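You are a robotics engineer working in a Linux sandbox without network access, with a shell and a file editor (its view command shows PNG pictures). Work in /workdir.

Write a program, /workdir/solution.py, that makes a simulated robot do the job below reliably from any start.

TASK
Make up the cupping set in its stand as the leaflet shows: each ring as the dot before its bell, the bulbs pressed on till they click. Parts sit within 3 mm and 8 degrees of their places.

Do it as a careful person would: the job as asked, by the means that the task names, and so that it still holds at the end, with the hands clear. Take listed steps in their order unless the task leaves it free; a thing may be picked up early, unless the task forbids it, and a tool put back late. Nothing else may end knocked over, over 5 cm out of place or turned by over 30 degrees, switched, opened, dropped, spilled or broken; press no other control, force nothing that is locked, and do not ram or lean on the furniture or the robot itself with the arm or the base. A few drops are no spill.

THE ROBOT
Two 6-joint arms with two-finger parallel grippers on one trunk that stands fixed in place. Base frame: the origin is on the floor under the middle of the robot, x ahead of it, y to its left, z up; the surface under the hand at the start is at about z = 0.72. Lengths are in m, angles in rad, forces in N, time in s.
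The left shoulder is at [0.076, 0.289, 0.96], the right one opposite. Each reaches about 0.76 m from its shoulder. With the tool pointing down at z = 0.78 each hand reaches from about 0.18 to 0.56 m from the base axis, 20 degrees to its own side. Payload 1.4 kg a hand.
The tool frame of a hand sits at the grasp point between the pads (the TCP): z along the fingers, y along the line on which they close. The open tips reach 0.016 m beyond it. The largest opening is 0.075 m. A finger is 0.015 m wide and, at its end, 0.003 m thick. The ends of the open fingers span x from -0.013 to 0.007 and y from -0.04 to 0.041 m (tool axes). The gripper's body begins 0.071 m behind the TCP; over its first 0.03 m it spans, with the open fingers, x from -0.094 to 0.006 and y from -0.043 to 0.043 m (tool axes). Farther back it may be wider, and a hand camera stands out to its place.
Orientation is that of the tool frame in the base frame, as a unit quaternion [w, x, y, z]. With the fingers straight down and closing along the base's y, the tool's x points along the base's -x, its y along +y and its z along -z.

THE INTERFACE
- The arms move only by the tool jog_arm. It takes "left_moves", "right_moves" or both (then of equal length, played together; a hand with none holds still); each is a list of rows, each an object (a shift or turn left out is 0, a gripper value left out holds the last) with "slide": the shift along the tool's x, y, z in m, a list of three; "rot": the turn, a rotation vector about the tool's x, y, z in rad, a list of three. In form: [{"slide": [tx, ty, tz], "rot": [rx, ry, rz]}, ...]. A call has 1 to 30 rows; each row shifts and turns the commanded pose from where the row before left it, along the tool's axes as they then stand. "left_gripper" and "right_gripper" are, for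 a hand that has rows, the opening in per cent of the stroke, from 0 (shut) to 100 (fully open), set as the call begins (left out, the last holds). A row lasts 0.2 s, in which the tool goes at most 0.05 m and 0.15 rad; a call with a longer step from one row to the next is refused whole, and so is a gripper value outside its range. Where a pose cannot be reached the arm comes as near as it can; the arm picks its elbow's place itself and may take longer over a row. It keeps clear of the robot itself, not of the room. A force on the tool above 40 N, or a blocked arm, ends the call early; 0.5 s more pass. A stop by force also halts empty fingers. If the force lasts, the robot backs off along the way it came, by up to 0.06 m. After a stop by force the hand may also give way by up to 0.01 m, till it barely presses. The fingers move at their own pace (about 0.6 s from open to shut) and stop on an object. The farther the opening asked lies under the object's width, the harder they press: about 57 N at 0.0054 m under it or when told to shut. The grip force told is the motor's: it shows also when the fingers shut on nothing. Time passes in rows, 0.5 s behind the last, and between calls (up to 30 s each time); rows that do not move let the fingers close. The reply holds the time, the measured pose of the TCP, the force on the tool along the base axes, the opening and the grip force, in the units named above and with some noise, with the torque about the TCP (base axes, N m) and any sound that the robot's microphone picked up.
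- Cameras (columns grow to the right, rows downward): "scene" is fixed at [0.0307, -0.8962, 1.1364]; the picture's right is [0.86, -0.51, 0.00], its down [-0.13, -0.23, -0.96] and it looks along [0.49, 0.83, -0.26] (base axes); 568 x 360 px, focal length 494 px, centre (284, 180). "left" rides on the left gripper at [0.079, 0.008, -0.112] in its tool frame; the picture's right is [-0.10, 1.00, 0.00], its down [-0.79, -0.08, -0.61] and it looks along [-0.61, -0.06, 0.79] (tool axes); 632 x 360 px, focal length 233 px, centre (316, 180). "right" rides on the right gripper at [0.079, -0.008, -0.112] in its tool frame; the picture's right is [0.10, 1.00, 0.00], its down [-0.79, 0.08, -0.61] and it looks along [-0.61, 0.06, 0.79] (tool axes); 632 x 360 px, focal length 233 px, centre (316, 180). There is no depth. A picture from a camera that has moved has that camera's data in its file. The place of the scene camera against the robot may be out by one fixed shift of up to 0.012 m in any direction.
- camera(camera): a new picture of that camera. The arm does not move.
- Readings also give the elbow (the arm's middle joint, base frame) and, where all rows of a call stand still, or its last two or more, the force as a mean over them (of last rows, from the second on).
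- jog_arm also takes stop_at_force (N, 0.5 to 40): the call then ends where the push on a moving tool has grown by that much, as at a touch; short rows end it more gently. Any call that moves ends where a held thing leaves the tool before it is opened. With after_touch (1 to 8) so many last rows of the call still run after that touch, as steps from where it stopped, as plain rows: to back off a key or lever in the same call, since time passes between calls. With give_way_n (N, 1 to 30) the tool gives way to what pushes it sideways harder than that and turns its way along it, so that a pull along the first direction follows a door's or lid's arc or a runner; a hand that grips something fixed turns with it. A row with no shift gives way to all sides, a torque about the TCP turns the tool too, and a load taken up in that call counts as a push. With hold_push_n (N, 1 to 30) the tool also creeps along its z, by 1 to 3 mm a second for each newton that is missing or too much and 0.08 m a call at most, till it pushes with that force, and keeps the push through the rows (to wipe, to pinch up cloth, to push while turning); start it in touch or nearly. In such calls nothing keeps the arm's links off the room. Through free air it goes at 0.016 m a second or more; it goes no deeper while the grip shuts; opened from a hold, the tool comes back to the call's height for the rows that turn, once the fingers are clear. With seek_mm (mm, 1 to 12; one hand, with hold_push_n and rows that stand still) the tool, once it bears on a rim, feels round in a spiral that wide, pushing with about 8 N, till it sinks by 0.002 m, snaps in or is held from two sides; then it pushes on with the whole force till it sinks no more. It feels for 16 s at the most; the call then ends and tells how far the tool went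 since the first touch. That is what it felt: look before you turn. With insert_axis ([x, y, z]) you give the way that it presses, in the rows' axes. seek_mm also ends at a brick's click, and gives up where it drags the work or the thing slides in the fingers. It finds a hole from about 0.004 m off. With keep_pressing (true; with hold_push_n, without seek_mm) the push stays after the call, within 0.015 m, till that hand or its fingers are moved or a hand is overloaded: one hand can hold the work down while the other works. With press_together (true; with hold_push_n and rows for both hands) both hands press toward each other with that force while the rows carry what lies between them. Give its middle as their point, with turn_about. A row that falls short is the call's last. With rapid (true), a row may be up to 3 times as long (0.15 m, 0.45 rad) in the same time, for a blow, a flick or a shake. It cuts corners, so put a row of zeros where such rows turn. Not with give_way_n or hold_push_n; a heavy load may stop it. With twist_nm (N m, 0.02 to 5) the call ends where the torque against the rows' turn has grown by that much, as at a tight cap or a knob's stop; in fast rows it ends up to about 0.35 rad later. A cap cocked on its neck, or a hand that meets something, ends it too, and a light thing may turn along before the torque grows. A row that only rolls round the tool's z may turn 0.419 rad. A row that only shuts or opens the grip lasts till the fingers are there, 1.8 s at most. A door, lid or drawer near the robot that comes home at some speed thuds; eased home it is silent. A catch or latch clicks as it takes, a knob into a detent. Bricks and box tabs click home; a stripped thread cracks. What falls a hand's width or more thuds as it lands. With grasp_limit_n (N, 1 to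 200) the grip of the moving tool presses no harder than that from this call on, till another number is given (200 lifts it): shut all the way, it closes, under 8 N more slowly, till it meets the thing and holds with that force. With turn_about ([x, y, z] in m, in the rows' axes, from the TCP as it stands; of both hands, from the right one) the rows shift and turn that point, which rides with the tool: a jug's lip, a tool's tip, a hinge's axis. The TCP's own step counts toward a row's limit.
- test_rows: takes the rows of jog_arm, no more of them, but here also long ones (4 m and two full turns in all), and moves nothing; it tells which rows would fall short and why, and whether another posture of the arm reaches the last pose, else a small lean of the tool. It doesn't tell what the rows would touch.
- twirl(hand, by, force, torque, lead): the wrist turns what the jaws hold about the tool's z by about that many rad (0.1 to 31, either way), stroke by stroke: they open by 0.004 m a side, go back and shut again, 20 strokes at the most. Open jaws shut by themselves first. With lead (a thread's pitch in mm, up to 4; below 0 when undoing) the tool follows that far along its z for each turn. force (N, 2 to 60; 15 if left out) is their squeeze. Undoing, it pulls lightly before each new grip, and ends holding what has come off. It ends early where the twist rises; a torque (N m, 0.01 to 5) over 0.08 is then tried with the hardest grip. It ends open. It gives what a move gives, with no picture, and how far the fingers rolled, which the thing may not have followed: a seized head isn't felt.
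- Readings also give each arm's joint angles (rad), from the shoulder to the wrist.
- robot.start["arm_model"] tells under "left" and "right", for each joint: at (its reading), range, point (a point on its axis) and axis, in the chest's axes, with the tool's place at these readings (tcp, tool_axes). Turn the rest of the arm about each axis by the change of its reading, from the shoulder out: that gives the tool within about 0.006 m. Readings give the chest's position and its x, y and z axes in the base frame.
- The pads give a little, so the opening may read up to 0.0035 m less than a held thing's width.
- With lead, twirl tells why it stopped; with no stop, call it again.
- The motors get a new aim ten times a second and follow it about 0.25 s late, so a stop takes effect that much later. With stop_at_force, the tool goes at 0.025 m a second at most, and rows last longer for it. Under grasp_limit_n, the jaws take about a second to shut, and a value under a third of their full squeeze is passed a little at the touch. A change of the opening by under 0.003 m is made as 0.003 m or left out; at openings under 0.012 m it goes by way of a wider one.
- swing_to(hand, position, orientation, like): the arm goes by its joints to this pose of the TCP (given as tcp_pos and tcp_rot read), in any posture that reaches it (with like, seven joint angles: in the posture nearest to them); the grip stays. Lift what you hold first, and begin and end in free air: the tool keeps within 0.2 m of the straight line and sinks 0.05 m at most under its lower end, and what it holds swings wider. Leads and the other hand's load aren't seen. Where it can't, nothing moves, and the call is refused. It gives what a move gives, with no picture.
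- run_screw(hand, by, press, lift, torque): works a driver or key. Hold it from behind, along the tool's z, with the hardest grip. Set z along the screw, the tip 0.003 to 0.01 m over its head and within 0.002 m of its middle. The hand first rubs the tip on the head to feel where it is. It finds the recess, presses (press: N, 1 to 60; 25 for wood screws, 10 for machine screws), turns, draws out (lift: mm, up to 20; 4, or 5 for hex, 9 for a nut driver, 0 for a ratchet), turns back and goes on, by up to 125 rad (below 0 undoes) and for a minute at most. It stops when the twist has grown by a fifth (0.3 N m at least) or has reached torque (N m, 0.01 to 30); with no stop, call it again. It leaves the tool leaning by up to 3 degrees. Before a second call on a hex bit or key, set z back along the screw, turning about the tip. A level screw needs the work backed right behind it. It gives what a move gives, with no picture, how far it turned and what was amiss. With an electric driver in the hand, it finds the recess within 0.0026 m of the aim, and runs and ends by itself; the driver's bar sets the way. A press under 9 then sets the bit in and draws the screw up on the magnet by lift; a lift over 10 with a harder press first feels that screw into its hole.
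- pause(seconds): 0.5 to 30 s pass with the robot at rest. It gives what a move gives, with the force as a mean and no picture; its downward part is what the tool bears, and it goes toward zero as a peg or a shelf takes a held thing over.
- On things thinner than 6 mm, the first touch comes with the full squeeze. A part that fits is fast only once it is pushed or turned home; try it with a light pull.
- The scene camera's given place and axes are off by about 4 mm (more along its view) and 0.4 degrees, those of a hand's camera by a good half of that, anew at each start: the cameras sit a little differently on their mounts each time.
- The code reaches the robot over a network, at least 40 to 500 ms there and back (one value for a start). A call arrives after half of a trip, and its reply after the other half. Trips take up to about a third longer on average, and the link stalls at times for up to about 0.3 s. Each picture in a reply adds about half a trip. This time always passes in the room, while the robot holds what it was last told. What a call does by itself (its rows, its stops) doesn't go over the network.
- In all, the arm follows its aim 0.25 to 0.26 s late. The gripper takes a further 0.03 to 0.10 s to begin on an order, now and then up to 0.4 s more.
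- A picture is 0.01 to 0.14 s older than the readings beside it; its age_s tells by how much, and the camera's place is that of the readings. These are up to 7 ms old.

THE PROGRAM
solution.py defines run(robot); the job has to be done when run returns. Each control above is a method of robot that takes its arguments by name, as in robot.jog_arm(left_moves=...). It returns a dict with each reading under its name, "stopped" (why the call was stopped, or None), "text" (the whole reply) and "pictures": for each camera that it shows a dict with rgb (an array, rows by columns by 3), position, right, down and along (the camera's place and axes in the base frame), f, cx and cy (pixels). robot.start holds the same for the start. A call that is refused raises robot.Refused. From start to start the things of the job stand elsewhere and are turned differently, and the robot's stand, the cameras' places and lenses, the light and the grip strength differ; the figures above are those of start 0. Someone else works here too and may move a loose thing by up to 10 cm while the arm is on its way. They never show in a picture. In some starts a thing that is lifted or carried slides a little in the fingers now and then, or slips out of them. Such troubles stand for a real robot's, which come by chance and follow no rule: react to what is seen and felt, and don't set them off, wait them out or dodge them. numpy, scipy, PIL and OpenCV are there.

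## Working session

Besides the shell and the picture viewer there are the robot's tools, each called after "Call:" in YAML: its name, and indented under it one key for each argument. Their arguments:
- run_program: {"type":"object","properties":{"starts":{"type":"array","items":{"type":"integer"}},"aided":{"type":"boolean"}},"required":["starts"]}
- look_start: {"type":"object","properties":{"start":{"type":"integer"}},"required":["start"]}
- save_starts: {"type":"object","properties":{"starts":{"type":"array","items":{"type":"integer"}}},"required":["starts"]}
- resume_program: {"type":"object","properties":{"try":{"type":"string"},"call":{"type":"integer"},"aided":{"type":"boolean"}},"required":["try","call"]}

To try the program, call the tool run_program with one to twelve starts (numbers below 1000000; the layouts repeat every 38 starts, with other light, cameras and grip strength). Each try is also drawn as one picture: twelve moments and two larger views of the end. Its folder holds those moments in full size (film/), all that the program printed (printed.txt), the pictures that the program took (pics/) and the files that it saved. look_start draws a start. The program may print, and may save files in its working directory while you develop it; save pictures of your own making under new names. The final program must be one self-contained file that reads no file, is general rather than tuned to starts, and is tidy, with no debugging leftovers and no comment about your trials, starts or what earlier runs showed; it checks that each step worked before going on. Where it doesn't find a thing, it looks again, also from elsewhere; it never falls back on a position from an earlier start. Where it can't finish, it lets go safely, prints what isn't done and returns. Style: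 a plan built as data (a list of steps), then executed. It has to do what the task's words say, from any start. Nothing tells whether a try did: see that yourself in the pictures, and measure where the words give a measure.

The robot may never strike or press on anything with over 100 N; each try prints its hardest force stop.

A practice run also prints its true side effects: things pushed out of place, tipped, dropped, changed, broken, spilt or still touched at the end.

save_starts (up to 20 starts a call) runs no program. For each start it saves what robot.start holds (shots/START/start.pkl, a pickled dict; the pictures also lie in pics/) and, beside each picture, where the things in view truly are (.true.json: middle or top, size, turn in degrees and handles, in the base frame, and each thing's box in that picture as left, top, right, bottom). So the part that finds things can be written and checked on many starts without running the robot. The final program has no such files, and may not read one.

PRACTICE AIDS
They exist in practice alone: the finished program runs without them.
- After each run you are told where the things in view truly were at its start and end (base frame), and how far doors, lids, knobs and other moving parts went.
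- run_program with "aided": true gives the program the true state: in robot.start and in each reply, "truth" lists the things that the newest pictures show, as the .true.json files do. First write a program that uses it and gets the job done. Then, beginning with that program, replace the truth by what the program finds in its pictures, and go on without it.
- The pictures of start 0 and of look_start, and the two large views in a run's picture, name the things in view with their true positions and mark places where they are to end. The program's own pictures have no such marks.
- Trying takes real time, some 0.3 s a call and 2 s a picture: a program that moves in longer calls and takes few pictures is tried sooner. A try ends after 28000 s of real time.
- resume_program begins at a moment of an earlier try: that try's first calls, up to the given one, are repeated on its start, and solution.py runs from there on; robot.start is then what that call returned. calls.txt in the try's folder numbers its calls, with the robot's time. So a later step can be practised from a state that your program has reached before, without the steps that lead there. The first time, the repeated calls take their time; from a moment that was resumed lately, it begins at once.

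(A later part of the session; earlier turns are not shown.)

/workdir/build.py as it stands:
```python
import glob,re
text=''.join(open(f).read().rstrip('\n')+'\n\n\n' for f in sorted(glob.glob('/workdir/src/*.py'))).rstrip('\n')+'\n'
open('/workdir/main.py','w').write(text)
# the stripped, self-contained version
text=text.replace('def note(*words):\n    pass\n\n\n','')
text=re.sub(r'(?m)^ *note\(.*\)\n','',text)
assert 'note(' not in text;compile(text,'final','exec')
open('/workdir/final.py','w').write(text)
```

```bash
cd /workdir && python build.py && wc -l final.py && sed -n 1,480p final.py
```

```text
2044 final.py
"""Makes up the cupping set in its stand: oil bottle, mushroom, bells, rings and bulbs, as the leaflet shows.

The hands' cameras find the stand and the parts. Every picture that shows the stand also tells where the hand truly is.
The job is written down as a list of steps (make_plan) and then worked through (execute). Each step is checked by touch
and by sight, and after a setback the robot looks at everything anew.
"""
import contextlib
import copy
import functools
import itertools
from dataclasses import dataclass

import cv2
import numpy as np
from scipy.optimize import linear_sum_assignment
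from scipy.spatial.transform import Rotation

# ---------------------------------------------------------------- poses

UP = np.array([0.0, 0.0, 1.0])
DOWN = np.diag([-1.0, 1.0, -1.0])  # tool axes with the fingers straight down
DEG = np.pi / 180


def turn(axis, angle):
    """Rotation matrices about axis 0, 1 or 2, for one angle or an array of them."""
    c, s = np.cos(angle), np.sin(angle)
    i, j = (axis + 1) % 3, (axis + 2) % 3
    R = np.zeros(np.shape(angle) + (3, 3))
    R[..., axis, axis] = 1
    R[..., i, i] = R[..., j, j] = c
    R[..., j, i], R[..., i, j] = s, -s
    return R


def pose(R=np.eye(3), p=(0, 0, 0)):
    T = np.zeros(np.broadcast_shapes(np.shape(R)[:-2], np.shape(p)[:-1]) + (4, 4))
    T[..., :3, :3], T[..., :3, 3], T[..., 3, 3] = R, p, 1
    return T


def shifted(T, shift):
    return pose(T[..., :3, :3], T[..., :3, 3] + shift)


def inv(T):
    return np.linalg.inv(T)


def from_twist(v):
    return pose(Rotation.from_rotvec(v[3:]).as_matrix(), v[:3])


def to_twist(T):
    return np.r_[T[:3, 3], Rotation.from_matrix(T[:3, :3]).as_rotvec()]


def carry(T, points):
    return points @ np.swapaxes(T[..., :3, :3], -1, -2) + T[..., None, :3, 3]


def in_frame(T, points):
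    return (points - T[:3, 3]) @ T[:3, :3]


def norm(v):
    return np.linalg.norm(v, axis=-1)


def unit(v):
    return v / (norm(v)[..., None] + 1e-12)


def angle_between(a, b):
    return np.arccos(np.clip(np.sum(unit(a) * unit(b), -1), -1, 1))


def tool_pose(p, heading, tilt):
    """Fingers leaning from straight down towards `heading` by `tilt`, closing on a level line."""
    return pose(turn(2, heading) @ turn(1, -tilt) @ DOWN, p)


def moved(P, pivot, change):
    """The pose shifted, and turned about the pivot, along the axes that it is given in."""
    R = Rotation.from_rotvec(change[3:]).as_matrix()
    return pose(R @ P[:3, :3], R @ (P[:3, 3] - pivot) + pivot + change[:3])


def difference(goal, T):
    return np.r_[goal[:3, 3] - T[:3, 3], to_twist(goal @ inv(T))[3:]]


# ---------------------------------------------------------------- the arm's chain
# Angles are counted from the posture with a square elbow and the fingers down. The chain starts
# on the first joint's axis at the height of the shoulder.

JOINT_AXES = (2, 1, 1, 1, 0, 2)
LINKS = np.array([(0, 0, 0), (.02, 0, 0), (0, 0, .264), (.245, 0, .06), (0, 0, -.0739), (0, 0, 0)])
FLANGE = pose(DOWN, (-.044, 0, -.1664))
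LOW = np.array([-2.5, -1.535, -1.535, -3.106, -1.53, -2.059])
HIGH = np.array([2.5, 2.059, 1.483, -.035, 1.53, 2.059])
STIFFNESS = np.array([80, 75, 80, 12, 12, 12])  # N m per rad
MASSES = ((1.3, (0, 0, .13)), (1.0, (.12, 0, .05)), (.45, (0, 0, -.04)), (.4, (0, 0, 0)), (.7, (0, 0, -.06)))


def chain(q):
    """The frames of the six joints and of the tool."""
    frames, T = [], np.eye(4)
    for j, axis in enumerate(JOINT_AXES):
        T = T @ pose(turn(axis, q[..., j]), LINKS[j])
        frames.append(T)
    return frames + [T @ FLANGE]


def forward(q):
    return chain(q)[-1]


def jacobian(q):
    """The tool's shift and turn per joint angle, in the chain's base axes."""
    frames = chain(q)
    axes = np.array([F[:3, a] for F, a in zip(frames, JOINT_AXES)])
    levers = frames[-1][:3, 3] - np.array([F[:3, 3] for F in frames[:6]])
    return np.hstack([np.cross(axes, levers), axes]).T


def backward(T):
    """Joint angles with the elbow up for tool poses; NaN where out of reach."""
    R = T[..., :3, :3]
    wrist = T[..., :3, 3] - .044 * R[..., 0] - .1664 * R[..., 2]
    swing = np.arctan2(wrist[..., 1], wrist[..., 0])
    Q = turn(2, -swing) @ R @ DOWN
    pitch = np.arctan2(Q[..., 0, 2], Q[..., 2, 2])
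    x = norm(wrist[..., :2]) + .0739 * np.sin(pitch) - .02
    z = wrist[..., 2] + .0739 * np.cos(pitch)
    upper, fore = .264, np.hypot(.245, .06)
    c = (x * x + z * z - upper ** 2 - fore ** 2) / (2 * upper * fore)
    elbow = np.where(abs(c) < 1, np.arccos(np.clip(c, -1, 1)), np.nan)
    shoulder = np.arctan2(x, z) - np.arctan2(fore * np.sin(elbow), upper + fore * c)
    elbow = elbow - np.arctan2(.245, .06)
    return np.stack([swing, shoulder, elbow, pitch - shoulder - elbow,
                     -np.arcsin(np.clip(Q[..., 1, 2], -1, 1)), np.arctan2(Q[..., 1, 0], Q[..., 1, 1])], -1)


def weight_torques(q):
    frames = chain(q)
    torques = np.zeros(q.shape)
    for k, (mass, centre) in enumerate(MASSES, 1):
        at = frames[k][..., :3, :3] @ np.array(centre, float) + frames[k][..., :3, 3]
        for j in range(1, k + 1):
            moment = np.cross(at - frames[j][..., :3, 3], -9.81 * mass * UP)
            torques[..., j] += np.sum(moment * frames[j][..., :3, JOINT_AXES[j]], -1)
    return torques


# ---------------------------------------------------------------- the stand and its board
# The world frame has its origin on the floor under the stand's place on the board, x towards its back row.
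# The board is fixed. The stand may slide, so it has a pose of its own.

TABLE_Z, BOARD_Z, STAND_Z = .720, .728, .752
STAND = (-.068, .068, -.135, .135)
BOARD = (-.150, .160, -.250, .250)
PEGS = (-.123, -.101, -.225, .225)  # a row of low pegs on the board
SEAT_X, DOT_X, DOT_RADIUS, SEAT_DEPTH = -.022, -.059, .005, .007
SEAT_Y = (.108, .047, -.021, -.096)
BELL_RADII = (.015, .019, .023, .027)
BOTTLE_HOLE, MUSHROOM_HOLE = (.044, .070, .0168), (.044, -.060, .0068)


def inside(box, p, margin=0.0):
    return ((p[..., 0] > box[0] - margin) & (p[..., 0] < box[1] + margin)
            & (p[..., 1] > box[2] - margin) & (p[..., 1] < box[3] + margin))


def ground(p, stand):
    return np.where(inside(STAND, in_frame(stand, p)), STAND_Z, np.where(inside(BOARD, p), BOARD_Z, TABLE_Z))


def box_distance(box, top, p):
    gaps = np.stack([np.maximum(box[0] - p[..., 0], p[..., 0] - box[1]),
                     np.maximum(box[2] - p[..., 1], p[..., 1] - box[3]), p[..., 2] - top], -1)
    return norm(np.maximum(gaps, 0)) + np.minimum(gaps.max(-1), 0)


def circle(count):
    t = (np.arange(count) + .5) * 2 * np.pi / count
    return np.c_[np.cos(t), np.sin(t), 0 * t]


def landmark_edges():
    """Points on the edges of the stand and the board, with their outward direction and kind."""
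    points, outward, kinds = [], [], []

    def add(p, out, kind):
        points.append(p)
        outward.append(np.broadcast_to(out, p.shape))
        kinds.extend([kind] * len(p))

    for (x0, x1, y0, y1), z, kind, step in ((STAND, STAND_Z, "stand", .006), (BOARD, BOARD_Z, "board", .008)):
        corners = np.array([(x0, y0, z), (x1, y0, z), (x1, y1, z), (x0, y1, z)])
        for a, b in zip(corners, np.roll(corners, -1, 0)):
            share = np.linspace(0, 1, int(norm(b - a) / step))[1:-1, None]
            add(a + share * (b - a), np.cross(unit(b - a), UP), kind)
    for y, radius in zip(SEAT_Y, BELL_RADII):
        add((SEAT_X, y, STAND_Z) + (radius + .0003) * circle(30), circle(30), "hole")
        add((DOT_X, y, STAND_Z) + DOT_RADIUS * circle(12), circle(12), "dot")
    for x, y, radius in (BOTTLE_HOLE, MUSHROOM_HOLE):
        add((x, y, STAND_Z) + radius * circle(24), circle(24), "hole")
    return np.vstack(points), np.vstack(outward), np.array(kinds)


EDGE_POINTS, EDGE_OUTWARD, EDGE_KINDS = landmark_edges()


# ---------------------------------------------------------------- pictures

class View:
    """A picture of a hand's camera, with the poses of the camera and the stand and the pixels that the hand hides."""

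    def __init__(self, picture, camera, stand):
        self.rgb = cv2.GaussianBlur(picture["rgb"].astype(np.float32), (0, 0), .6)
        self.f, self.centre = picture["f"], np.array([picture["cx"], picture["cy"]])
        self.size = np.array(self.rgb.shape[1::-1])
        self.camera, self.stand = camera, stand
        self.hidden = np.zeros(self.rgb.shape[:2], np.uint8)
        self.maps = {}
        self.blur = .0004  # how far an outline as a whole may be off in it

    def project(self, points, camera=None):
        camera = self.camera if camera is None else camera
        c = (points - camera[:3, 3]) @ camera[:3, :3]
        return c[..., :2] / np.maximum(c[..., 2:], 1e-3) * self.f + self.centre

    def sample(self, image, pixels):
        flat = np.clip(pixels.reshape(-1, 2) - .5, -10, 5000).astype(np.float32)
        padded = np.resize(flat, (len(flat) // 1000 + 1, 1000, 2))
        values = cv2.remap(image, padded, None, cv2.INTER_LINEAR, borderMode=cv2.BORDER_REPLICATE)
        return values.reshape(-1, *image.shape[2:])[:len(flat)].reshape(pixels.shape[:-1] + image.shape[2:])

    def open_at(self, pixels, hidden=None):
        within = np.all((pixels > 3) & (pixels < self.size - 3), -1)
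        index = np.clip(pixels, 0, self.size - 1).astype(int)
        return within & ((self.hidden if hidden is None else hidden)[index[..., 1], index[..., 0]] == 0)

    def paint(self, mask, points, margin):
        """Marks the convex outline of the points, grown by `margin` pixels."""
        ahead = (points - self.camera[:3, 3]) @ self.camera[:3, 2] > .01
        if ahead.sum() > 2:
            hull = cv2.convexHull(np.clip(self.project(points[ahead]), -3000, 3000).astype(np.int32))
            cv2.fillConvexPoly(mask, hull, 1)
            cv2.polylines(mask, [hull], True, 1, 2 * margin + 1)

    def behind_stand(self, points):
        points = in_frame(self.stand, points)
        ray = in_frame(self.stand, self.camera[:3, 3]) - points
        share = (STAND_Z - points[..., 2:]) / ray[..., 2:]
        blocked = inside(STAND, points + share * ray, .001) | inside(STAND, points + share / 2 * ray)
        return blocked & (share[..., 0] > 0)

    def across(self, points, along, out, camera):
        """Where edge points show, and the directions in the picture that cross the edge outwards."""
        pixels = self.project(points, camera)
        normals = unit(self.project(points + 1e-4 * along, camera) - pixels)[:, ::-1] * (1, -1)
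        outward = np.sum((self.project(points + 1e-4 * out, camera) - pixels) * normals, 1)
        return pixels, normals * np.where(outward < 0, -1, 1)[:, None]

    def profiles(self, image, pixels, normals, reach):
        """Values across edges, from inside to outside, in steps of half a pixel."""
        steps = np.arange(-reach - 1, reach + 1.01, .5)
        across = pixels[:, None] + steps[:, None] * normals[:, None]
        along = (normals[:, ::-1] * (1, -1))[:, None]
        return sum(self.sample(image, across + k * along) for k in (-1, 0, 1)) / 3


def strongest(response, reach, least):
    """Where each row of edge responses peaks, in pixels from its middle, and whether it does."""
    steps = np.linspace(-reach, reach, response.shape[1])
    best = np.clip(np.argmax(response * np.exp(-.3 * (steps / reach) ** 2), 1), 1, len(steps) - 2)
    a, b, c = (response[np.arange(len(best)), best + k] for k in (-1, 0, 1))
    return steps[best] + .25 * (a - c) / np.minimum(a - 2 * b + c, -1e-6), (b >= a) & (b >= c) & (b > least)


def robust_fit(misses, start, information, scale, rounds=3):
    """Gauss-Newton fit of small changes to edge misses in pixels, with a prior at zero.

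    Returns the changes, the misses left and the information that the edges alone give."""
    x = np.array(start, float)
    for _ in range(rounds):
        r = misses(x)
        J = np.array([misses(x + 1e-5 * e) - r for e in np.eye(len(x))]).T / 1e-5
        weights = 1 / (1 + (r / scale) ** 2) ** 2 / max(scale, .7) ** 2
        H = J.T @ (J * weights[:, None])
        x = x - np.linalg.solve(H + information, J.T @ (weights * r) + information @ x)
    return x, misses(x), H


@dataclass
class Sighting:
    camera: np.ndarray
    stand: np.ndarray
    information: np.ndarray  # on the camera's pose, from the edges alone
    fitting: int  # edge points
    in_sight: int

    def good(self):
        return self.fitting > max(25, .5 * self.in_sight)


def track_stand(view, camera, spread, reaches, hidden=None, stand=None, slide=1e-6):
    """Fits the poses of the camera and the stand to the edges of the stand and the board.

    `spread` is the covariance of `camera`, and the stand may be some `slide` metres off its pose."""
    view = copy.copy(view)
    view.camera, view.stand = camera, view.stand if stand is None else stand
    prior = np.diag(np.r_[np.zeros(6), np.array([slide, slide, 8 * slide]) ** -2])
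    prior[:6, :6] = inv(spread)
    on_board = EDGE_KINDS[:, None] == "board"

    def stand_for(x):
        return view.stand @ pose(turn(2, x[8]), (x[6], x[7], 0))

    def points_for(x):
        return np.where(on_board, EDGE_POINTS, carry(stand_for(x), EDGE_POINTS))

    x, H, fitting, chosen = np.zeros(9), np.zeros((9, 9)), 0, []
    outward = np.where(on_board, EDGE_OUTWARD, EDGE_OUTWARD @ view.stand[:3, :3].T)
    facing = np.sum(unit(camera[:3, 3] - points_for(x)) * outward, 1)
    usable = ~((EDGE_KINDS == "hole") & (facing > -.15)) & ~(view.behind_stand(EDGE_POINTS) & on_board[:, 0])
    for reach in reaches:
        now = camera @ from_twist(x[:6])
        chosen = np.flatnonzero(usable & view.open_at(view.project(points_for(x), now), hidden))
        if len(chosen) < 12:
            return Sighting(camera, view.stand, np.zeros((6, 6)), 0, len(chosen))
        pixels, normals = view.across(points_for(x)[chosen], np.cross(UP, outward[chosen]), outward[chosen], now)
        values = view.profiles(view.rgb, pixels, normals, reach)
        step = (values[:, 4:] - values[:, :-4]) / (values.mean(1, keepdims=True) + 15)
        light, kind = step.mean(2), EDGE_KINDS[chosen, None]
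        response = np.select([kind == "dot", kind == "hole", (kind == "board") | (facing[chosen, None] > .1)],
                             [1.5 * norm(step - light[..., None]), light, -light], step[..., 2])
        offsets, found = strongest(response, reach, .06)
        which, normals, seen = chosen[found], normals[found], (pixels + offsets[:, None] * normals)[found]
        x, left, H = robust_fit(
            lambda v: np.sum((view.project(points_for(v)[which], camera @ from_twist(v[:6])) - seen) * normals, 1),
            x, prior, reach / 3)
        fitting = int(np.sum(abs(left) < .8))
    return Sighting(camera @ from_twist(x[:6]), stand_for(x), H[:6, :6], fitting, len(chosen))


def wood_scores(view, camera, points, cell):
    """For a level grid of points, how much each looks like the stand's middle: wood with a pale rim all round."""
    pixels = view.project(points, camera)
    seen = view.open_at(pixels).astype(np.float32)
    rgb = view.sample(view.rgb, pixels) + 10
    warmth = np.log(rgb[..., 0] / rgb[..., 2]) * seen

    def mean(x, y, depth, width):
        size, shift = (int(width / cell), int(depth / cell)), (-round(x / cell), -round(y / cell))
        share = np.roll(cv2.blur(seen, size), shift, (0, 1))
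        return np.where(share > .25, np.roll(cv2.blur(warmth, size), shift, (0, 1)) / (share + 1e-6), np.nan)

    wood = np.stack([mean(x, y, .06, .09) for x in (-.034, .034) for y in (-.088, 0, .088)])
    rim = np.stack([mean(-.1, 0, .03, .26), mean(.1, 0, .03, .26), mean(0, -.16, .13, .03), mean(0, .16, .13, .03)])
    contrast = np.nan_to_num(wood[:, None] - rim[None], nan=0)
    return np.minimum(contrast, .7).mean((0, 1)) + .3 * contrast.min((0, 1))


def stand_candidates(view, centre, radius, yaws, nods):
    """Likely poses of the camera against the stand, the best first. The stand is looked for around `centre`."""
    cell, found = .006, []
    grid = np.stack(np.meshgrid(np.arange(-.3, .3, cell), np.arange(-.5, .5, cell), [0], indexing="ij"), -1)[:, :, 0]
    for yaw, nod in itertools.product(yaws, nods):
        camera = view.camera @ pose(turn(0, nod))
        points = grid @ turn(2, yaw).T + (*centre, STAND_Z - .006)
        scores = wood_scores(view, camera, points, cell) - (norm(grid) > radius)
        best = np.unravel_index(np.argmax(scores), scores.shape)
        found.append((scores[best], inv(pose(turn(2, yaw), points[best] * (1, 1, 0))) @ camera))
    return [camera for _, camera in sorted(found, key=lambda f: -f[0])[:8]]


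# ---------------------------------------------------------------- the parts
# Every part is a body of revolution. Its frame sits in the middle of its foot, with z along its axis.

@dataclass
class Grip:
    """Where the fingers may take a part, in mm, and by how many degrees they close off square to its axis."""
    height: float
    radius: float
    cost: float = 0
    skew: float = 0
    firm: bool = True  # enough to fit it to its place, and not only to shift it on the ground


@dataclass(eq=False)
class Shape:
    name: str
    look: str
    pieces: list  # convex pieces, each a list of (height, radius) in mm
    grips: list
    squeeze: float  # N
    give: float = .004  # by how much the opening may read less than its width
    bore: float = 0.0  # radius of a hole right through it
    blank: tuple = ()  # ranges of height that don't have its look

    def __post_init__(self):
        self.pieces = [np.array(p, float) / 1000 for p in self.pieces]
        self.skins = [(p[:, None, 1:] * circle(40) + p[:, None, :1] * UP).reshape(-1, 3) for p in self.pieces]
        self.skin = np.vstack(self.skins)
        self.profile = np.vstack(self.pieces)
        self.height, self.radius = self.profile.max(0)
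        solid = np.zeros((600, 400), np.uint8)  # half millimetres, from 0.1 m under the foot
        for p in self.pieces:
            corners = np.vstack([(p[0, 0], 0), p, (p[-1, 0], 0)])[:, ::-1] * 2000 + (0, 200)
            cv2.fillPoly(solid, [corners.round().astype(np.int32)], 1)
        outer, inner = (cv2.distanceTransform(m, cv2.DIST_L2, 5) for m in (1 - solid, solid))
        self.distances = (outer - np.maximum(inner - 1, 0)) / 2000

    def distance(self, P, points):
        local = in_frame(P, points)
        rows = np.clip(local[..., 2] * 2000 + 200.5, 0, 599).astype(int)
        return self.distances[rows, np.minimum(np.hypot(local[..., 0], local[..., 1]) * 2000 + .5, 399).astype(int)]

    def balls(self):
        z = np.arange(.002, self.height, .006)
        return z[:, None] * UP, np.interp(z, *self.profile[np.argsort(self.profile[:, 0], kind="stable")].T)


def bell(name, radius):
    r = radius * 1000
    dome = [(22 + 20 * np.sin(a), 7.7 + (r - 7.7) * np.cos(a)) for a in np.arange(0, 91, 15) * DEG]
    return Shape(name + " bell", "glass", [[(0, r)] + dome, [(40, 7.7), (51, 7.7)], [(51, 6), (62, 6)]],
                 [Grip(15, r), Grip(52, 7.7, 1, firm=False)], 35, blank=((.0015, .006),))


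def ring(colour):
    return Shape(colour + " ring", colour, [[(0, 12.3), (10, 12.3)]], [Grip(5, 12.3), Grip(6.7, 12.3, .9)], 5, bore=.0083)


BOTTLE = Shape("oil bottle", "brown", [[(0, 14), (2.5, 16), (57, 16), (63, 13), (68, 9)], [(68, 10.7), (86, 10.7)]],
               [Grip(77, 10.7), Grip(48, 16)], 35, blank=((.012, .050), (.067, .1)))
MUSHROOM = Shape("mushroom", "jade", [[(0, 6.5), (34, 6.5)], [(33, 10), (36, 17), (39, 18.8), (44, 16.6), (48, 11), (50, 4)]],
                 [Grip(39, 18.8)] + [Grip(39, 17.7, 2, skew, firm=False) for skew in (-20, 20)], 50)
BULB = Shape("bulb", "pink", [[(0, 10.5), (15, 10.5)],
                              [(29 - 18 * np.cos(a), 18 * np.sin(a)) for a in np.arange(30, 181, 15) * DEG]],
             [Grip(29, 18)] + [Grip(23.5, 23.5, 2, skew, firm=False) for skew in (-90, 90)], 20, give=.012)
BELLS = [bell(name, r) for name, r in zip(("tiny", "small", "medium", "large"), BELL_RADII)]
RINGS = [ring(colour) for colour in ("yellow", "green", "blue", "purple")]


@dataclass(eq=False)
class Place:
    """Where a part's foot is to go: on the ground, or `depth` into or onto something on the stand, in its frame."""
    pose: np.ndarray
    depth: float = 0.0
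    hole: bool = False


@dataclass(eq=False)
class Part:
    shape: Shape
    pose: np.ndarray = None  # None while it is lost
    place: Place = None  # None while it is loose
    clicked: bool = False

    def middle(self):
        return self.pose[:3, 3] + self.pose[:3, 2] * self.shape.height / 2

    def overlaps(self, other):
        """Whether its middle lies in the other part, unless it is a ring round that part's neck."""
        threaded = self.shape.bore and other.shape in BELLS and in_frame(other.pose, self.middle())[2] > .04
        return not threaded and other.shape.distance(other.pose, self.middle()) < .005


# ---------------------------------------------------------------- seeing the parts

# Colours as log(red / green), log(green / blue) and log(brightness), each against the board's.
PALETTE = {
    "pale": [(0, 0, 0), (.02, .03, -.4), (0, -.03, -.15), (-.07, -.08, .25), (-.03, -.06, .1), (.03, .04, -1)],
    "mat": [(-.13, .04, -.15), (-.17, .08, -.7), (-.07, .03, -.3)],
    "wood": [(.18, .2, -.1), (.23, .3, -.6), (.1, .14, 0), (.07, .22, .1)],
    "dark": [(-.02, -.08, -1.9)],
```

```bash
cd /workdir && sed -n 480,950p final.py
```

```text
    "dark": [(-.02, -.08, -1.9)],
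    "glass": [(-.09, -.06, -.3), (-.16, -.04, -.4), (-.08, -.06, -.7)],
    "pink": [(.33, -.13, -.2), (.37, -.07, -.8), (.2, -.14, .05)],
    "brown": [(.36, .27, -1.3), (.2, .1, -1.6), (.45, .4, -1.2)],
    "jade": [(-.35, .18, -.35), (-.29, .2, -1.1)],
    "yellow": [(.05, .6, -.2), (.12, .95, -.7), (.05, .55, -1), (-.05, .4, 0), (.12, .7, -1.6)],
    "green": [(-.5, .33, -.8), (-.7, .55, -1.2), (-.42, .33, -1.5)],
    "blue": [(-.42, -.52, -.7), (-.3, -.35, -1.2)],
    "purple": [(.25, -.62, -.8), (.12, -.38, -1.2)],
}
ALIKE = {"jade": ["green"], "green": ["jade"], "brown": ["dark"]}
COLOUR_LOW, COLOUR_STEP, COLOUR_CELLS = np.array([-.8, -.8, -2.2]), np.array([.012, .012, .1]), (120, 150, 28)
LEAFLET_FOOT, LEAFLET_FACE = np.array([.172, 0, TABLE_Z]), unit(np.array([-.28, 0, .125]))


def level_grid(box, step, z=0.0):
    x, y = np.meshgrid(np.arange(box[0], box[1], step), np.arange(box[2], box[3], step), indexing="ij")
    return np.stack([x, y, 0 * x + z], -1)


def board_colour(view):
    points = level_grid(BOARD, .01, BOARD_Z).reshape(-1, 3)
    pixels = view.project(points)
    colours = view.sample(view.rgb, pixels)
    usable = view.open_at(pixels) & ~inside(STAND, in_frame(view.stand, points), .005) & ~view.behind_stand(points)
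    usable &= colours.max(1) < 251
    return np.median(colours[usable], 0) if usable.sum() > 150 else None


def colour_tables():
    """For each look and each cell of colours: 1 where it clearly is this look, -1 where it clearly isn't."""
    cells = np.stack(np.meshgrid(*(np.arange(n) for n in COLOUR_CELLS), indexing="ij"), -1).reshape(-1, 3)
    colours = (COLOUR_LOW + cells * COLOUR_STEP).astype(np.float32)
    distances = {look: np.minimum.reduce([norm((colours - np.float32(c)) * np.float32((1, 1, .2))) for c in samples])
                 for look, samples in PALETTE.items()}
    tables = {}
    for look in PALETTE:
        own = [look] + ALIKE.get(look, [])
        near = np.minimum.reduce([distances[n] for n in own])
        far = np.minimum.reduce([d for n, d in distances.items() if n not in own])
        tables[look] = np.clip(2.5 * (far - near) / (far + near + .02), -1, 1)
    return tables


COLOUR_TABLES = colour_tables()


def colour_features(rgb, white):
    logs = np.log(rgb + 5) - np.log(white + 5)
    return np.stack([logs[..., 0] - logs[..., 1], logs[..., 1] - logs[..., 2], logs.mean(-1)], -1)


def sort_colours(view, white):
    """Gives the view its pixels' colour cells, and the pictures in which glass shows."""
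    cells = np.round((colour_features(view.rgb, np.float32(white)) - COLOUR_LOW) / COLOUR_STEP).astype(int)
    view.cells = np.ravel_multi_index(np.moveaxis(cells, -1, 0), COLOUR_CELLS, mode="clip").astype(np.int32)
    view.blueness = np.log(view.rgb + 10) @ np.float32((-1.6, 0, .6))
    # Glass before wood looks pale, so pale counts as glass where nothing pale is behind.
    pale, wood = np.zeros((2,) + view.hidden.shape, np.uint8)
    view.paint(pale, level_grid(BOARD, .0099, BOARD_Z).reshape(-1, 3), 3)
    view.paint(pale, level_grid((0, .3, -.4, .4), .02).reshape(-1, 3)[:, [0, 1, 0]] * (.447, 1, 1) + LEAFLET_FOOT, 3)
    view.paint(wood, carry(view.stand, level_grid((-.064, .065, -.132, .133), .008, STAND_Z).reshape(-1, 3)), 0)
    glass = evidence(view, "glass")
    view.maps["glass"] = np.where(pale > wood, glass, np.maximum(glass, np.minimum(evidence(view, "pale"), .5)))


def evidence(view, look):
    if look not in view.maps:
        view.maps[look] = COLOUR_TABLES[look][view.cells]
    return view.maps[look]


def outline(shape, view, P):
    """Points on the outline of a part in a view, their pixels and the directions that cross it outwards."""
    def hull(skin):
        points = carry(P, skin)
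        pixels = view.project(points)
        order = cv2.convexHull(pixels.astype(np.float32), returnPoints=False)[:, 0]
        return np.c_[skin[:, 2], points, pixels][np.r_[order, order[0]]]

    def along(corners):
        way = np.r_[0, np.cumsum(norm(np.diff(corners[:, 4:], axis=0)))]
        count = int(np.clip(way[-1] / 3, 12, 80))
        at = ((np.arange(count) + .5) * way[-1] / count + np.array([[0], [-1], [1]])) % way[-1]
        here, before, after = np.stack([np.interp(at, way, c) for c in corners.T], -1)
        return np.c_[here, unit(after[:, 4:] - before[:, 4:])[:, ::-1] * (1, -1)]

    def outside(corners, edge):
        normals = unit(np.diff(corners[:, 4:], axis=0))[:, ::-1] * (1, -1)
        return (edge[:, 4:6] @ normals.T - np.sum(corners[1:, 4:] * normals, 1)).max(1)

    hulls, edges = [hull(skin) for skin in shape.skins], []
    for corners in hulls:
        edge = along(corners)
        for other in hulls:
            edge = edge if other is corners else edge[outside(other, edge) > 1.5]
        edges.append(edge)
    if shape.bore:
        mouths = [hull(shape.bore * circle(40) + z * UP) for z in (0, shape.height)]
        for corners, other in (mouths, mouths[::-1]):
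            edge = along(corners)
            edges.append(edge[outside(other, edge) < -1.5] * (1, 1, 1, 1, 1, 1, -1, -1))
    edge = np.vstack(edges)
    for low, high in shape.blank:
        edge = edge[(edge[:, 0] < low) | (edge[:, 0] > high)]
    return edge[:, 1:4], edge[:, 4:6], edge[:, 6:]


def scale_at(view, point):
    """Pixels per metre at this point; 0 if it is out of sight."""
    depth = (point - view.camera[:3, 3]) @ view.camera[:3, 2]
    return view.f / depth if depth > .05 and np.all(abs(view.project(point) - view.centre) < view.size / 2) else 0


def contrasts(shape, view, P, shifts, hidden=None):
    """For shifts of a part: the sum over its outline of how much it looks like an edge, and the share in sight."""
    points, _, normals = outline(shape, view, P)
    pixels = view.project(points + shifts[:, None])
    across = normals * scale_at(view, P[:3, 3] + P[:3, 2] * shape.height / 2) * .001
    seen = view.open_at(pixels, hidden) & ~view.behind_stand(points + .002 * UP)
    inner, outer = (5, 1.5) if shape.look == "glass" else (2, 2.5)
    inner, outer = pixels - inner * across, pixels + outer * across
    look = evidence(view, shape.look)
    values = (view.sample(look, inner) - view.sample(look, outer)) / 2
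    if shape.look == "glass":
        values = values / 2 + np.clip(view.sample(view.blueness, inner) - view.sample(view.blueness, outer), -.3, .3) / .6
    return (values * seen).mean(1), seen.mean(1)


def edge_offsets(shape, view, pixels, normals, reach, scale):
    """How far outside the predicted outline the part's edge shows, in pixels, and where it does."""
    if shape.look == "glass":
        half = int(np.clip(round(.004 * scale), 2, 12))
        values = view.profiles(view.blueness, pixels, normals, reach + half / 2 - 1)
        sums = np.cumsum(np.pad(values, ((0, 0), (1, 0))), 1)
        boxes = (sums[:, half:] - sums[:, :-half]) / half
        return strongest(boxes[:, :-half - 1] - boxes[:, half + 1:], reach, .06)
    values = view.profiles(evidence(view, shape.look), pixels, normals, reach)
    offsets, found = strongest(values[:, :-4] - values[:, 4:], reach, .35)
    values = view.profiles(view.rgb, pixels + offsets[:, None] * normals, normals, 2)
    change = unit(values[:, -2] - values[:, 3])[:, None]
    finer, sharp = strongest(np.sum((values[:, 5:-1] - values[:, 1:-5]) * change, 2), 1.5, 10)
    return offsets + finer * sharp, found


# Heights on a bell, and how far inside its outline the glass there begins to look blue.
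GLASS_INSETS = np.array([(1, 6, 13, 19, 25, 40, 43, 57, 60), (.2, 2.9, 2.6, 1.9, 1.5, 1.2, .2, .2, .9)]) / 1000


def edge_equations(shape, view, P, reach, hidden):
    """Normal equations for the shift and turn of a part about its middle, from one view; and the edge counts."""
    middle = P[:3, 3] + P[:3, 2] * shape.height / 2
    scale = scale_at(view, middle)
    if not scale:
        return np.zeros((6, 6)), np.zeros(6), np.zeros(2)
    points, pixels, normals = outline(shape, view, P)
    seen = view.open_at(pixels, hidden) & ~view.behind_stand(points + .002 * UP)
    if seen.sum() < 6:
        return np.zeros((6, 6)), np.zeros(6), np.zeros(2)
    points, pixels, normals = points[seen], pixels[seen], normals[seen]
    insets = np.interp(in_frame(P, points)[:, 2:], *GLASS_INSETS) * scale * (shape.look == "glass")
    offsets, found = edge_offsets(shape, view, pixels - insets * normals, normals, max(2, round(reach * scale)), scale)
    slopes = np.sum((view.project(points[:, None] + 1e-5 * np.eye(3)) - pixels[:, None]) * normals[:, None], 2) / 1e-5
    J = np.c_[slopes, np.cross(points - middle, slopes), normals, np.ones(len(points))]
    spread = max(reach / 2.5, .001 if shape.look == "glass" else .0005) * scale + .3
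    weights = found / (1 + (offsets / spread) ** 2) ** 2 / spread ** 2 / 2
    H, b = J.T @ (J * weights[:, None]), J.T @ (weights * offsets)
    gain = H[:6, 6:] @ inv(H[6:, 6:] + np.diag((np.array([view.blur, view.blur, .0004]) * scale) ** -2))
    counts = np.sum(found & (abs(offsets) < spread)), len(offsets)
    return H[:6, :6] - gain @ H[6:, :6], b[:6] - gain @ b[6:], np.array(counts)


def lowest_gap(shape, P, stand):
    """The point of a part that is nearest to the ground, and its height over it."""
    points = carry(P, shape.skin)
    gaps = points[:, 2] - ground(points, stand)
    return points[np.argmin(gaps)], gaps.min()


def fit_part(shape, start, sights, information, reaches, resting=False):
    """Fits a part's pose to its outline in (view, hidden) pairs.

    `information` tells how well the shift and turn about its middle are known at `start`. Returns the
    pose, the information on it, the number of edge points that fit and the number in sight."""
    P, total = start, np.zeros(6)
    for reach in reaches:
        middle = P[:3, 3] + P[:3, 2] * shape.height / 2
        H, b, counts = (sum(x) for x in zip(*[edge_equations(shape, v, P, reach, hidden) for v, hidden in sights]))
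        if resting:
            point, gap = lowest_gap(shape, P, sights[-1][0].stand)
            J, weight = np.r_[UP, np.cross(point - middle, UP)], 1 / (.0005 ** 2 + gap ** 2)
            H, b = H + weight * np.outer(J, J), b - weight * J * gap
        change = np.linalg.solve(H + information, b - information @ total)
        P, total = moved(P, middle, change), total + change
    return P, H + information, *counts


def loose(shift, angle):
    return np.diag(np.repeat([shift, angle], 3) ** -2.0)


def resting_pose(shape, middle, R, stand):
    P = pose(R, middle - R[:, 2] * shape.height / 2)
    under = carry(P, shape.skin)
    return shifted(P, UP * (ground(middle, stand) - under[:, 2].min()))


def level_around(spots, radius, stand):
    """Whether the ground is flat within this radius: no edge, peg or hole."""
    around = spots[..., None, :] + radius * circle(12)
    heights = ground(around, stand)
    return (np.ptp(heights, axis=-1) == 0) & np.all((heights < STAND_Z) & ~inside(PEGS, around), -1)


def fit_resting(shape, start, sights, doubt=.01):
    """The pose of a part on the ground and how well it matches. It stands flat unless the views say otherwise."""
    reaches = (.008, .006, .005, .004, .003, .003, .002, .0015)[doubt < .008:]

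    def fitted(start, information, resting):
        P, _, fitting, in_sight = fit_part(shape, start, sights, information, reaches, resting)
        return P, match(shape, P, sights, fitting, in_sight)

    stand = sights[-1][0].stand
    P, score = fitted(start, loose(doubt, .3), True)
    if shape.bore and P[2, 2] < 0:
        P = P @ pose(turn(0, np.pi), UP * shape.height)
    tilt = angle_between(P[:3, 2], UP)
    if tilt > 50 * DEG:
        return P, score
    middle = carry(start if start[2, 2] > .99 else P, UP[None] * shape.height / 2)[0]
    sliding = np.diag([doubt ** -2, doubt ** -2, 1e10, 1e7, 1e7, 1e7])
    upright = fitted(resting_pose(shape, middle, np.eye(3), stand), sliding, False)
    propped = tilt > 5 * DEG or abs(lowest_gap(shape, P, stand)[1]) > .004
    margin = .04 if propped and not level_around(middle, shape.radius + .004, stand) else .2
    return (P, score) if score > upright[1] + margin else upright


CLEAR, SURE = .2, .33  # the least match that counts as seeing a part where it should be, and as finding one
SPOT_HEIGHTS = {"glass": (.016, .028), "pink": (.022,), "brown": (.005, .016, .058), "jade": (.016, .04)}
LYING = [turn(2, yaw) @ turn(1, tilt) for tilt in (75 * DEG, 100 * DEG) for yaw in np.arange(0, 360, 30) * DEG]
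LEANING = [turn(2, yaw) @ turn(1, tilt) for tilt in (30 * DEG, 90 * DEG) for yaw in np.arange(0, 360, 60) * DEG]


def spots(look, views, box, heights, count):
    """Places at which most views show this look, the clearest first."""
    cell = .004
    points = level_grid(box, cell)
    points[..., 2] = ground(points, views[-1].stand)
    points = points + np.multiply.outer(heights, UP)[:, None, None]
    total, weight = np.zeros(points.shape[:-1]), np.full(points.shape[:-1], .7)
    for view in views:
        pixels = view.project(points)
        seen = view.open_at(pixels) & ~view.behind_stand(points)
        total += seen * view.sample(evidence(view, look), pixels)
        weight += seen
    scores = np.array([cv2.blur(np.maximum(layer + .3, 0), (5, 5)) for layer in total / weight]).max(0)
    found = []
    for _ in range(count):
        best = np.unravel_index(np.argmax(scores), scores.shape)
        if scores[best] < .15:
            break
        found.append(points[0][best] - heights[0] * UP)
        scores[norm(points[0][..., :2] - found[-1][:2]) < .03] = 0
    return found


def best_views(views, point, count):
    useful = [v for v in views if scale_at(v, point) and v.open_at(v.project(point))]
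    return sorted(useful, key=lambda v: norm(v.camera[:3, 3] - point))[:count]


def likeliest_poses(shape, spot, views, count=3):
    """Resting poses near the spot that match the views best."""
    stand = views[-1].stand
    shifts = level_grid((-.015, .016, -.015, .016), .003).reshape(-1, 3)
    shifts[:, 2] = ground(spot + shifts, stand) - ground(spot, stand)
    tried = []
    for R in [np.eye(3)] + (LEANING if shape.bore else LYING):
        P = resting_pose(shape, spot, R, stand)
        values, shares = (sum(x) for x in zip(*[contrasts(shape, v, P, shifts) for v in views]))
        scores = values / (shares + .5)
        tried.append((scores.max() + .05 * (R[2, 2] == 1), shifted(P, shifts[np.argmax(scores)])))
    return [P for _, P in sorted(tried, key=lambda t: -t[0])[:count]]


def clarity(shape, P, sights):
    """How clearly a part shows at this pose: 1 at best, 0 for not at all; and in how many views."""
    values, shares = (sum(x)[0] for x in zip(*[contrasts(shape, v, P, np.zeros((1, 3)), hidden) for v, hidden in sights]))
    return values / (shares + .3), shares


def match(shape, P, sights, fitting, in_sight):
    return (clarity(shape, P, sights)[0] + fitting / (in_sight + 5)) / 2


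def masked(view, part, parts):
    """The view, with the pixels that the hand or other parts hide of this part."""
    hidden = view.hidden.copy()
    eye = view.camera[:3, 3]
    for other in parts:
        if other is not part and other.pose is not None:
            if other.shape.look == part.shape.look or norm(other.middle() - eye) < norm(part.middle() - eye):
                for skin in other.shape.skins:
                    view.paint(hidden, carry(other.pose, skin), 2)
    return view, hidden


def find_parts(lost, known, views, guesses, box, spare):
    """Gives poses to those of the lost parts that the views show clearly, where `guesses` have them or in the box.

    It examines `spare` more spots than there are parts of each look."""
    finds = []
    for part in guesses:
        sights = [masked(v, part, known) for v in best_views(views, part.middle(), 5)]
        if sights:
            P, score = fit_resting(part.shape, part.pose, sights)
            finds.append((score, Part(part.shape, P)))
    for look in {part.shape.look for part in lost}:
        shapes = {part.shape for part in lost if part.shape.look == look}
        count = sum(part.shape.look == look for part in lost + known) + spare
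        for spot in spots(look, views, box, SPOT_HEIGHTS.get(look, (.006,)), count):
            near = best_views(views, spot + .01 * UP, 5)
            for shape in shapes if near else ():
                sights = [masked(v, Part(shape, pose(p=spot)), known) for v in near]
                for start in likeliest_poses(shape, spot, near):
                    P, score = fit_resting(shape, start, sights)
                    finds.append((score, Part(shape, P)))
    taken = list(known)
    for score, find in sorted(finds, key=lambda f: -f[0]):
        part = next((p for p in lost if p.shape is find.shape and p.pose is None), None)
        if part and score > SURE and not any(find.overlaps(other) or other.overlaps(find) for other in taken):
            part.pose = find.pose
            taken.append(part)


# ---------------------------------------------------------------- the hand

FULL_OPENING = .075
FINGER_FRONT = .0058
# A finger from its tip to its root, in the tool frame: z, thickness, x of its back edge.
FINGER = np.array([(15.5, 2.6, -4.8), (8, 4, -11.8), (0, 5.4, -18.6), (-10, 7.1, -24.7), (-20, 11, -31.2),
                   (-30, 15.2, -37.8), (-42, 22, -60), (-52, 29, -88), (-64, 36, -92)]) / 1000


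def hand_outline(width):
    """Convex pieces of the hand, as its own camera sees them."""
    pieces = [np.array(list(itertools.product((-.094, .007), (-.05, .05), (-.06, -.10))))]
    for s, ends in itertools.product((-1, 1), (FINGER[:4], FINGER[3:6], FINGER[5:])):
        corners = [(x, y, z) for z, thick, back in ends
                   for x, y in ((FINGER_FRONT, 0), (FINGER_FRONT, thick), (back, 0), (back, .0025))]
        pieces.append((np.array(corners) + (0, width / 2, 0)) * (1, s, 1))
    return pieces


def hand_balls(width):
    """Balls that cover the hand: their middles in the tool frame, and their radii."""
    finger = []
    for z in np.array([15.5, 11, 5, -3, -12, -21, -30, -41, -52, -62]) / 1000:
        thick, back = (np.interp(-z, -FINGER[:, 0], FINGER[:, k]) for k in (1, 2))
        inset = min(thick / 2, .007) if z < .015 else 0
        for x in np.linspace(FINGER_FRONT - inset, back + inset, 3 if z > -.035 else 5):
            across = {inset, thick - inset} if x > back / 2 else {inset}
            finger += [(x, width / 2 + y, z, inset) for y in across]
    body = [(x, y, -.078, .014) for x in np.linspace(-.084, -.004, 4) for y in (-.034, -.011, .011, .034)]
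    body += [(-.044, 0, z, .034) for z in (-.115, -.145, -.175)]
    body += [(x, 0, -.122, .012) for x in (0, .02, .04, .06)] + [(.0873, y, -.1227, .014) for y in (-.012, 0, .012)]
    balls = np.vstack([finger, np.array(finger) * (1, -1, 1, 1), body])
    return balls[:, :3], balls[:, 3]


def finger_edges(width):
    """Points on the outline of the open fingers, with the directions along it and out of it."""
    z, thick, back = FINGER[:6].T
    outer, inner = np.c_[0 * z + FINGER_FRONT, thick, z], np.c_[back, 0 * z, z]
    tip = np.array([(FINGER_FRONT, 0, z[0])])
    found = []
    for line, out in ((outer, (0, 1, 0)), (np.vstack([tip, inner]), (0, -1, 0)), (np.vstack([tip, outer[:1]]), UP)):
        for s, (a, b), share in itertools.product((-1, 1), zip(line, line[1:]), (.125, .375, .625, .875)):
            found.append(np.array([a + share * (b - a) + (0, width / 2, 0), unit(b - a), out]) * (1, s, 1))
    return np.swapaxes(found, 0, 1)


def fit_fingers(sightings, mount):
    """The camera's pose in the frame of the fingers, from (view, width) of the empty, open hand."""
    x = np.zeros(6)
    for reach in (10, 7, 4, 3, 2):
        camera, edges = from_twist(x) @ mount, []
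        for view, width in sightings:
            points, along, out = finger_edges(width)
            pixels, normals = view.across(points, along, out, camera)
            light = view.rgb.max(2)
            values = view.profiles(light, pixels, normals, reach)
            dark = values[:, :-4]
            offsets, roughly = strongest((values[:, 4:] - dark) / (dark + 40) * (dark < 130), reach, .3)
            pixels = pixels + offsets[:, None] * normals
            values = view.profiles(light, pixels, normals, 2)
            offsets, found = strongest(values[:, 4:] - values[:, :-4], 2, 25)
            edges.append(np.hstack([points, normals, pixels + offsets[:, None] * normals])[roughly & found])
        points, normals, seen = np.split(np.vstack(edges), (3, 5), 1)
        x, _, _ = robust_fit(lambda v: np.sum((view.project(points, from_twist(v) @ mount) - seen) * normals, 1),
                             x, np.diag(np.repeat([.0023, .004], 3) ** -2), reach / 3, 2)
    return from_twist(x) @ mount


def settled_pose(shape, P, sight, tool, grip, width):
    """A part's pose once the fingers have shut on it. They centre it, and squash and turn a bulb a little."""
    P = shifted(P, -tool[:3, 1] * in_frame(tool, carry(P, grip[None])[0])[1])
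    if shape is not BULB:
        return P
    squashed = tool @ np.diag([1, min(1, (width + .002) / (2 * shape.radius)), 1, 1]) @ inv(tool) @ P
    lever = P[:3, 2] * shape.height / 2 - P[:3, :3] @ grip
    turns = .09 * np.hstack([np.cross(np.eye(3), lever), np.eye(3)])
    spread = np.diag(np.repeat([.0004, .005], 3) ** 2) + turns.T @ turns
    return fit_part(shape, squashed, [sight], inv(spread), (.003, .003, .002, .0015))[0] @ inv(squashed) @ P


def grain(view):
    """The strength and the direction of the edge at each pixel. Its angle is doubled, so either side may be darker."""
    if "grain" not in view.maps:
        logs = np.log(view.rgb + 15)
        x, y = (cv2.Sobel(logs, cv2.CV_32F, *order) / 8 for order in ((1, 0), (0, 1)))
        directions = np.stack([x * x - y * y, 2 * x * y], -1).sum(2)
        view.maps["grain"] = directions / ((x * x + y * y).sum(2)[..., None] + .04 ** 2)
    return view.maps["grain"]


def marks_on(shape, P, view, hidden):
    """Edges that the view shows on a part: rows of a point in the part's frame and the grain there."""
    corners = view.project(carry(P, shape.skin))
    pixels = np.argwhere((hidden == 0) & (norm(grain(view)) > .3))[:, ::-1] + .5
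    pixels = pixels[np.all((pixels > corners.min(0) - 2) & (pixels < corners.max(0) + 2), 1)]
    rays = unit(np.c_[(pixels - view.centre) / view.f, np.ones(len(pixels))]) @ view.camera[:3, :3].T
    eye = view.camera[:3, 3]
    points = eye + rays[:, None] * (norm(Part(shape, P).middle() - eye) + np.arange(-.05, .05, .001))[:, None]
    gaps = np.maximum(shape.distance(P, points), 0)
    points = points[np.arange(len(gaps)), np.argmin(gaps, 1)]
    marks = np.c_[in_frame(P, points), view.sample(grain(view), pixels)][gaps.min(1) < .0012]
    return marks[::len(marks) // 300 + 1]


def slipped_pose(P, marks, view, hidden, pivot, axis, ways):
    """The pose of a held part by its marks. It may have slid one of these ways, and turned about the pads' axis."""
    lengths = np.r_[0, np.arange(.002, .0151, .001)]
    slides = (unit(ways - np.outer(ways @ axis, axis))[:, None] * lengths[:, None]).reshape(-1, 3)
    marks = marks[view.open_at(view.project(carry(P, marks[:, :3])), hidden)]
    options = []
    for angle in np.arange(-30, 31, 2.5):
        turned = moved(P, pivot, np.r_[0, 0, 0, axis * angle * DEG])
        seen = view.sample(grain(view), view.project(carry(turned, marks[:, :3]) + slides[:, None]))
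        likeness = np.sum(seen * marks[:, 3:], (1, 2)) / (np.sum(marks[:, 3:] ** 2) + 30)
        scores = likeness - 5 * norm(slides) - .003 * abs(angle) - .04 * (norm(slides) + abs(angle) > 0)
        options.append((shifted(turned, slides[np.argmax(scores)]), scores.max()))
    return max(options, key=lambda option: option[1])[0]


# ---------------------------------------------------------------- an arm and where it truly is

SIDES = {"left": 1, "right": -1}
MOUNTS = {"left": from_twist((.07941, .00773, -.11245, -.4967, -.54725, 1.60191)),
          "right": from_twist((.07934, -.00782, -.11152, -.53367, -.48385, 1.41544))}

# The faults of an arm: shift and turn of its base, joint offsets, shift and turn of the camera on
# the hand, sag per torque and play of each joint, and how far it falls short when stretched.
# Their usual values and their spreads:
FAULT_USUAL = np.r_[np.zeros(18), 0, .0005, .0005, .008, .024, 0, .0019, .0002, .0002, .0002, .0005, .0004, 0]
FAULT_SPREAD = np.r_[.05, .05, .008, .015, .02, .08, 1e-4, .015, .015, .045, .03, .05, [.0025] * 3, [.003] * 3,
                     1e-5, .0004, .0007, .001, .004, 1e-5, .0004, .0003, .0003, .0003, .0005, .0005, .1]
SHORTFALL = np.array([0, -.55, 1, -.5, 0, 0])
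PLAY_WIDTH = .002
# The robot's own body in the frame of an arm's chain, and a few balls that stand for the hand.
PEDESTAL, PEDESTAL_Z, COLUMN = (-1, .115, -1, 1), -.085, .06
```

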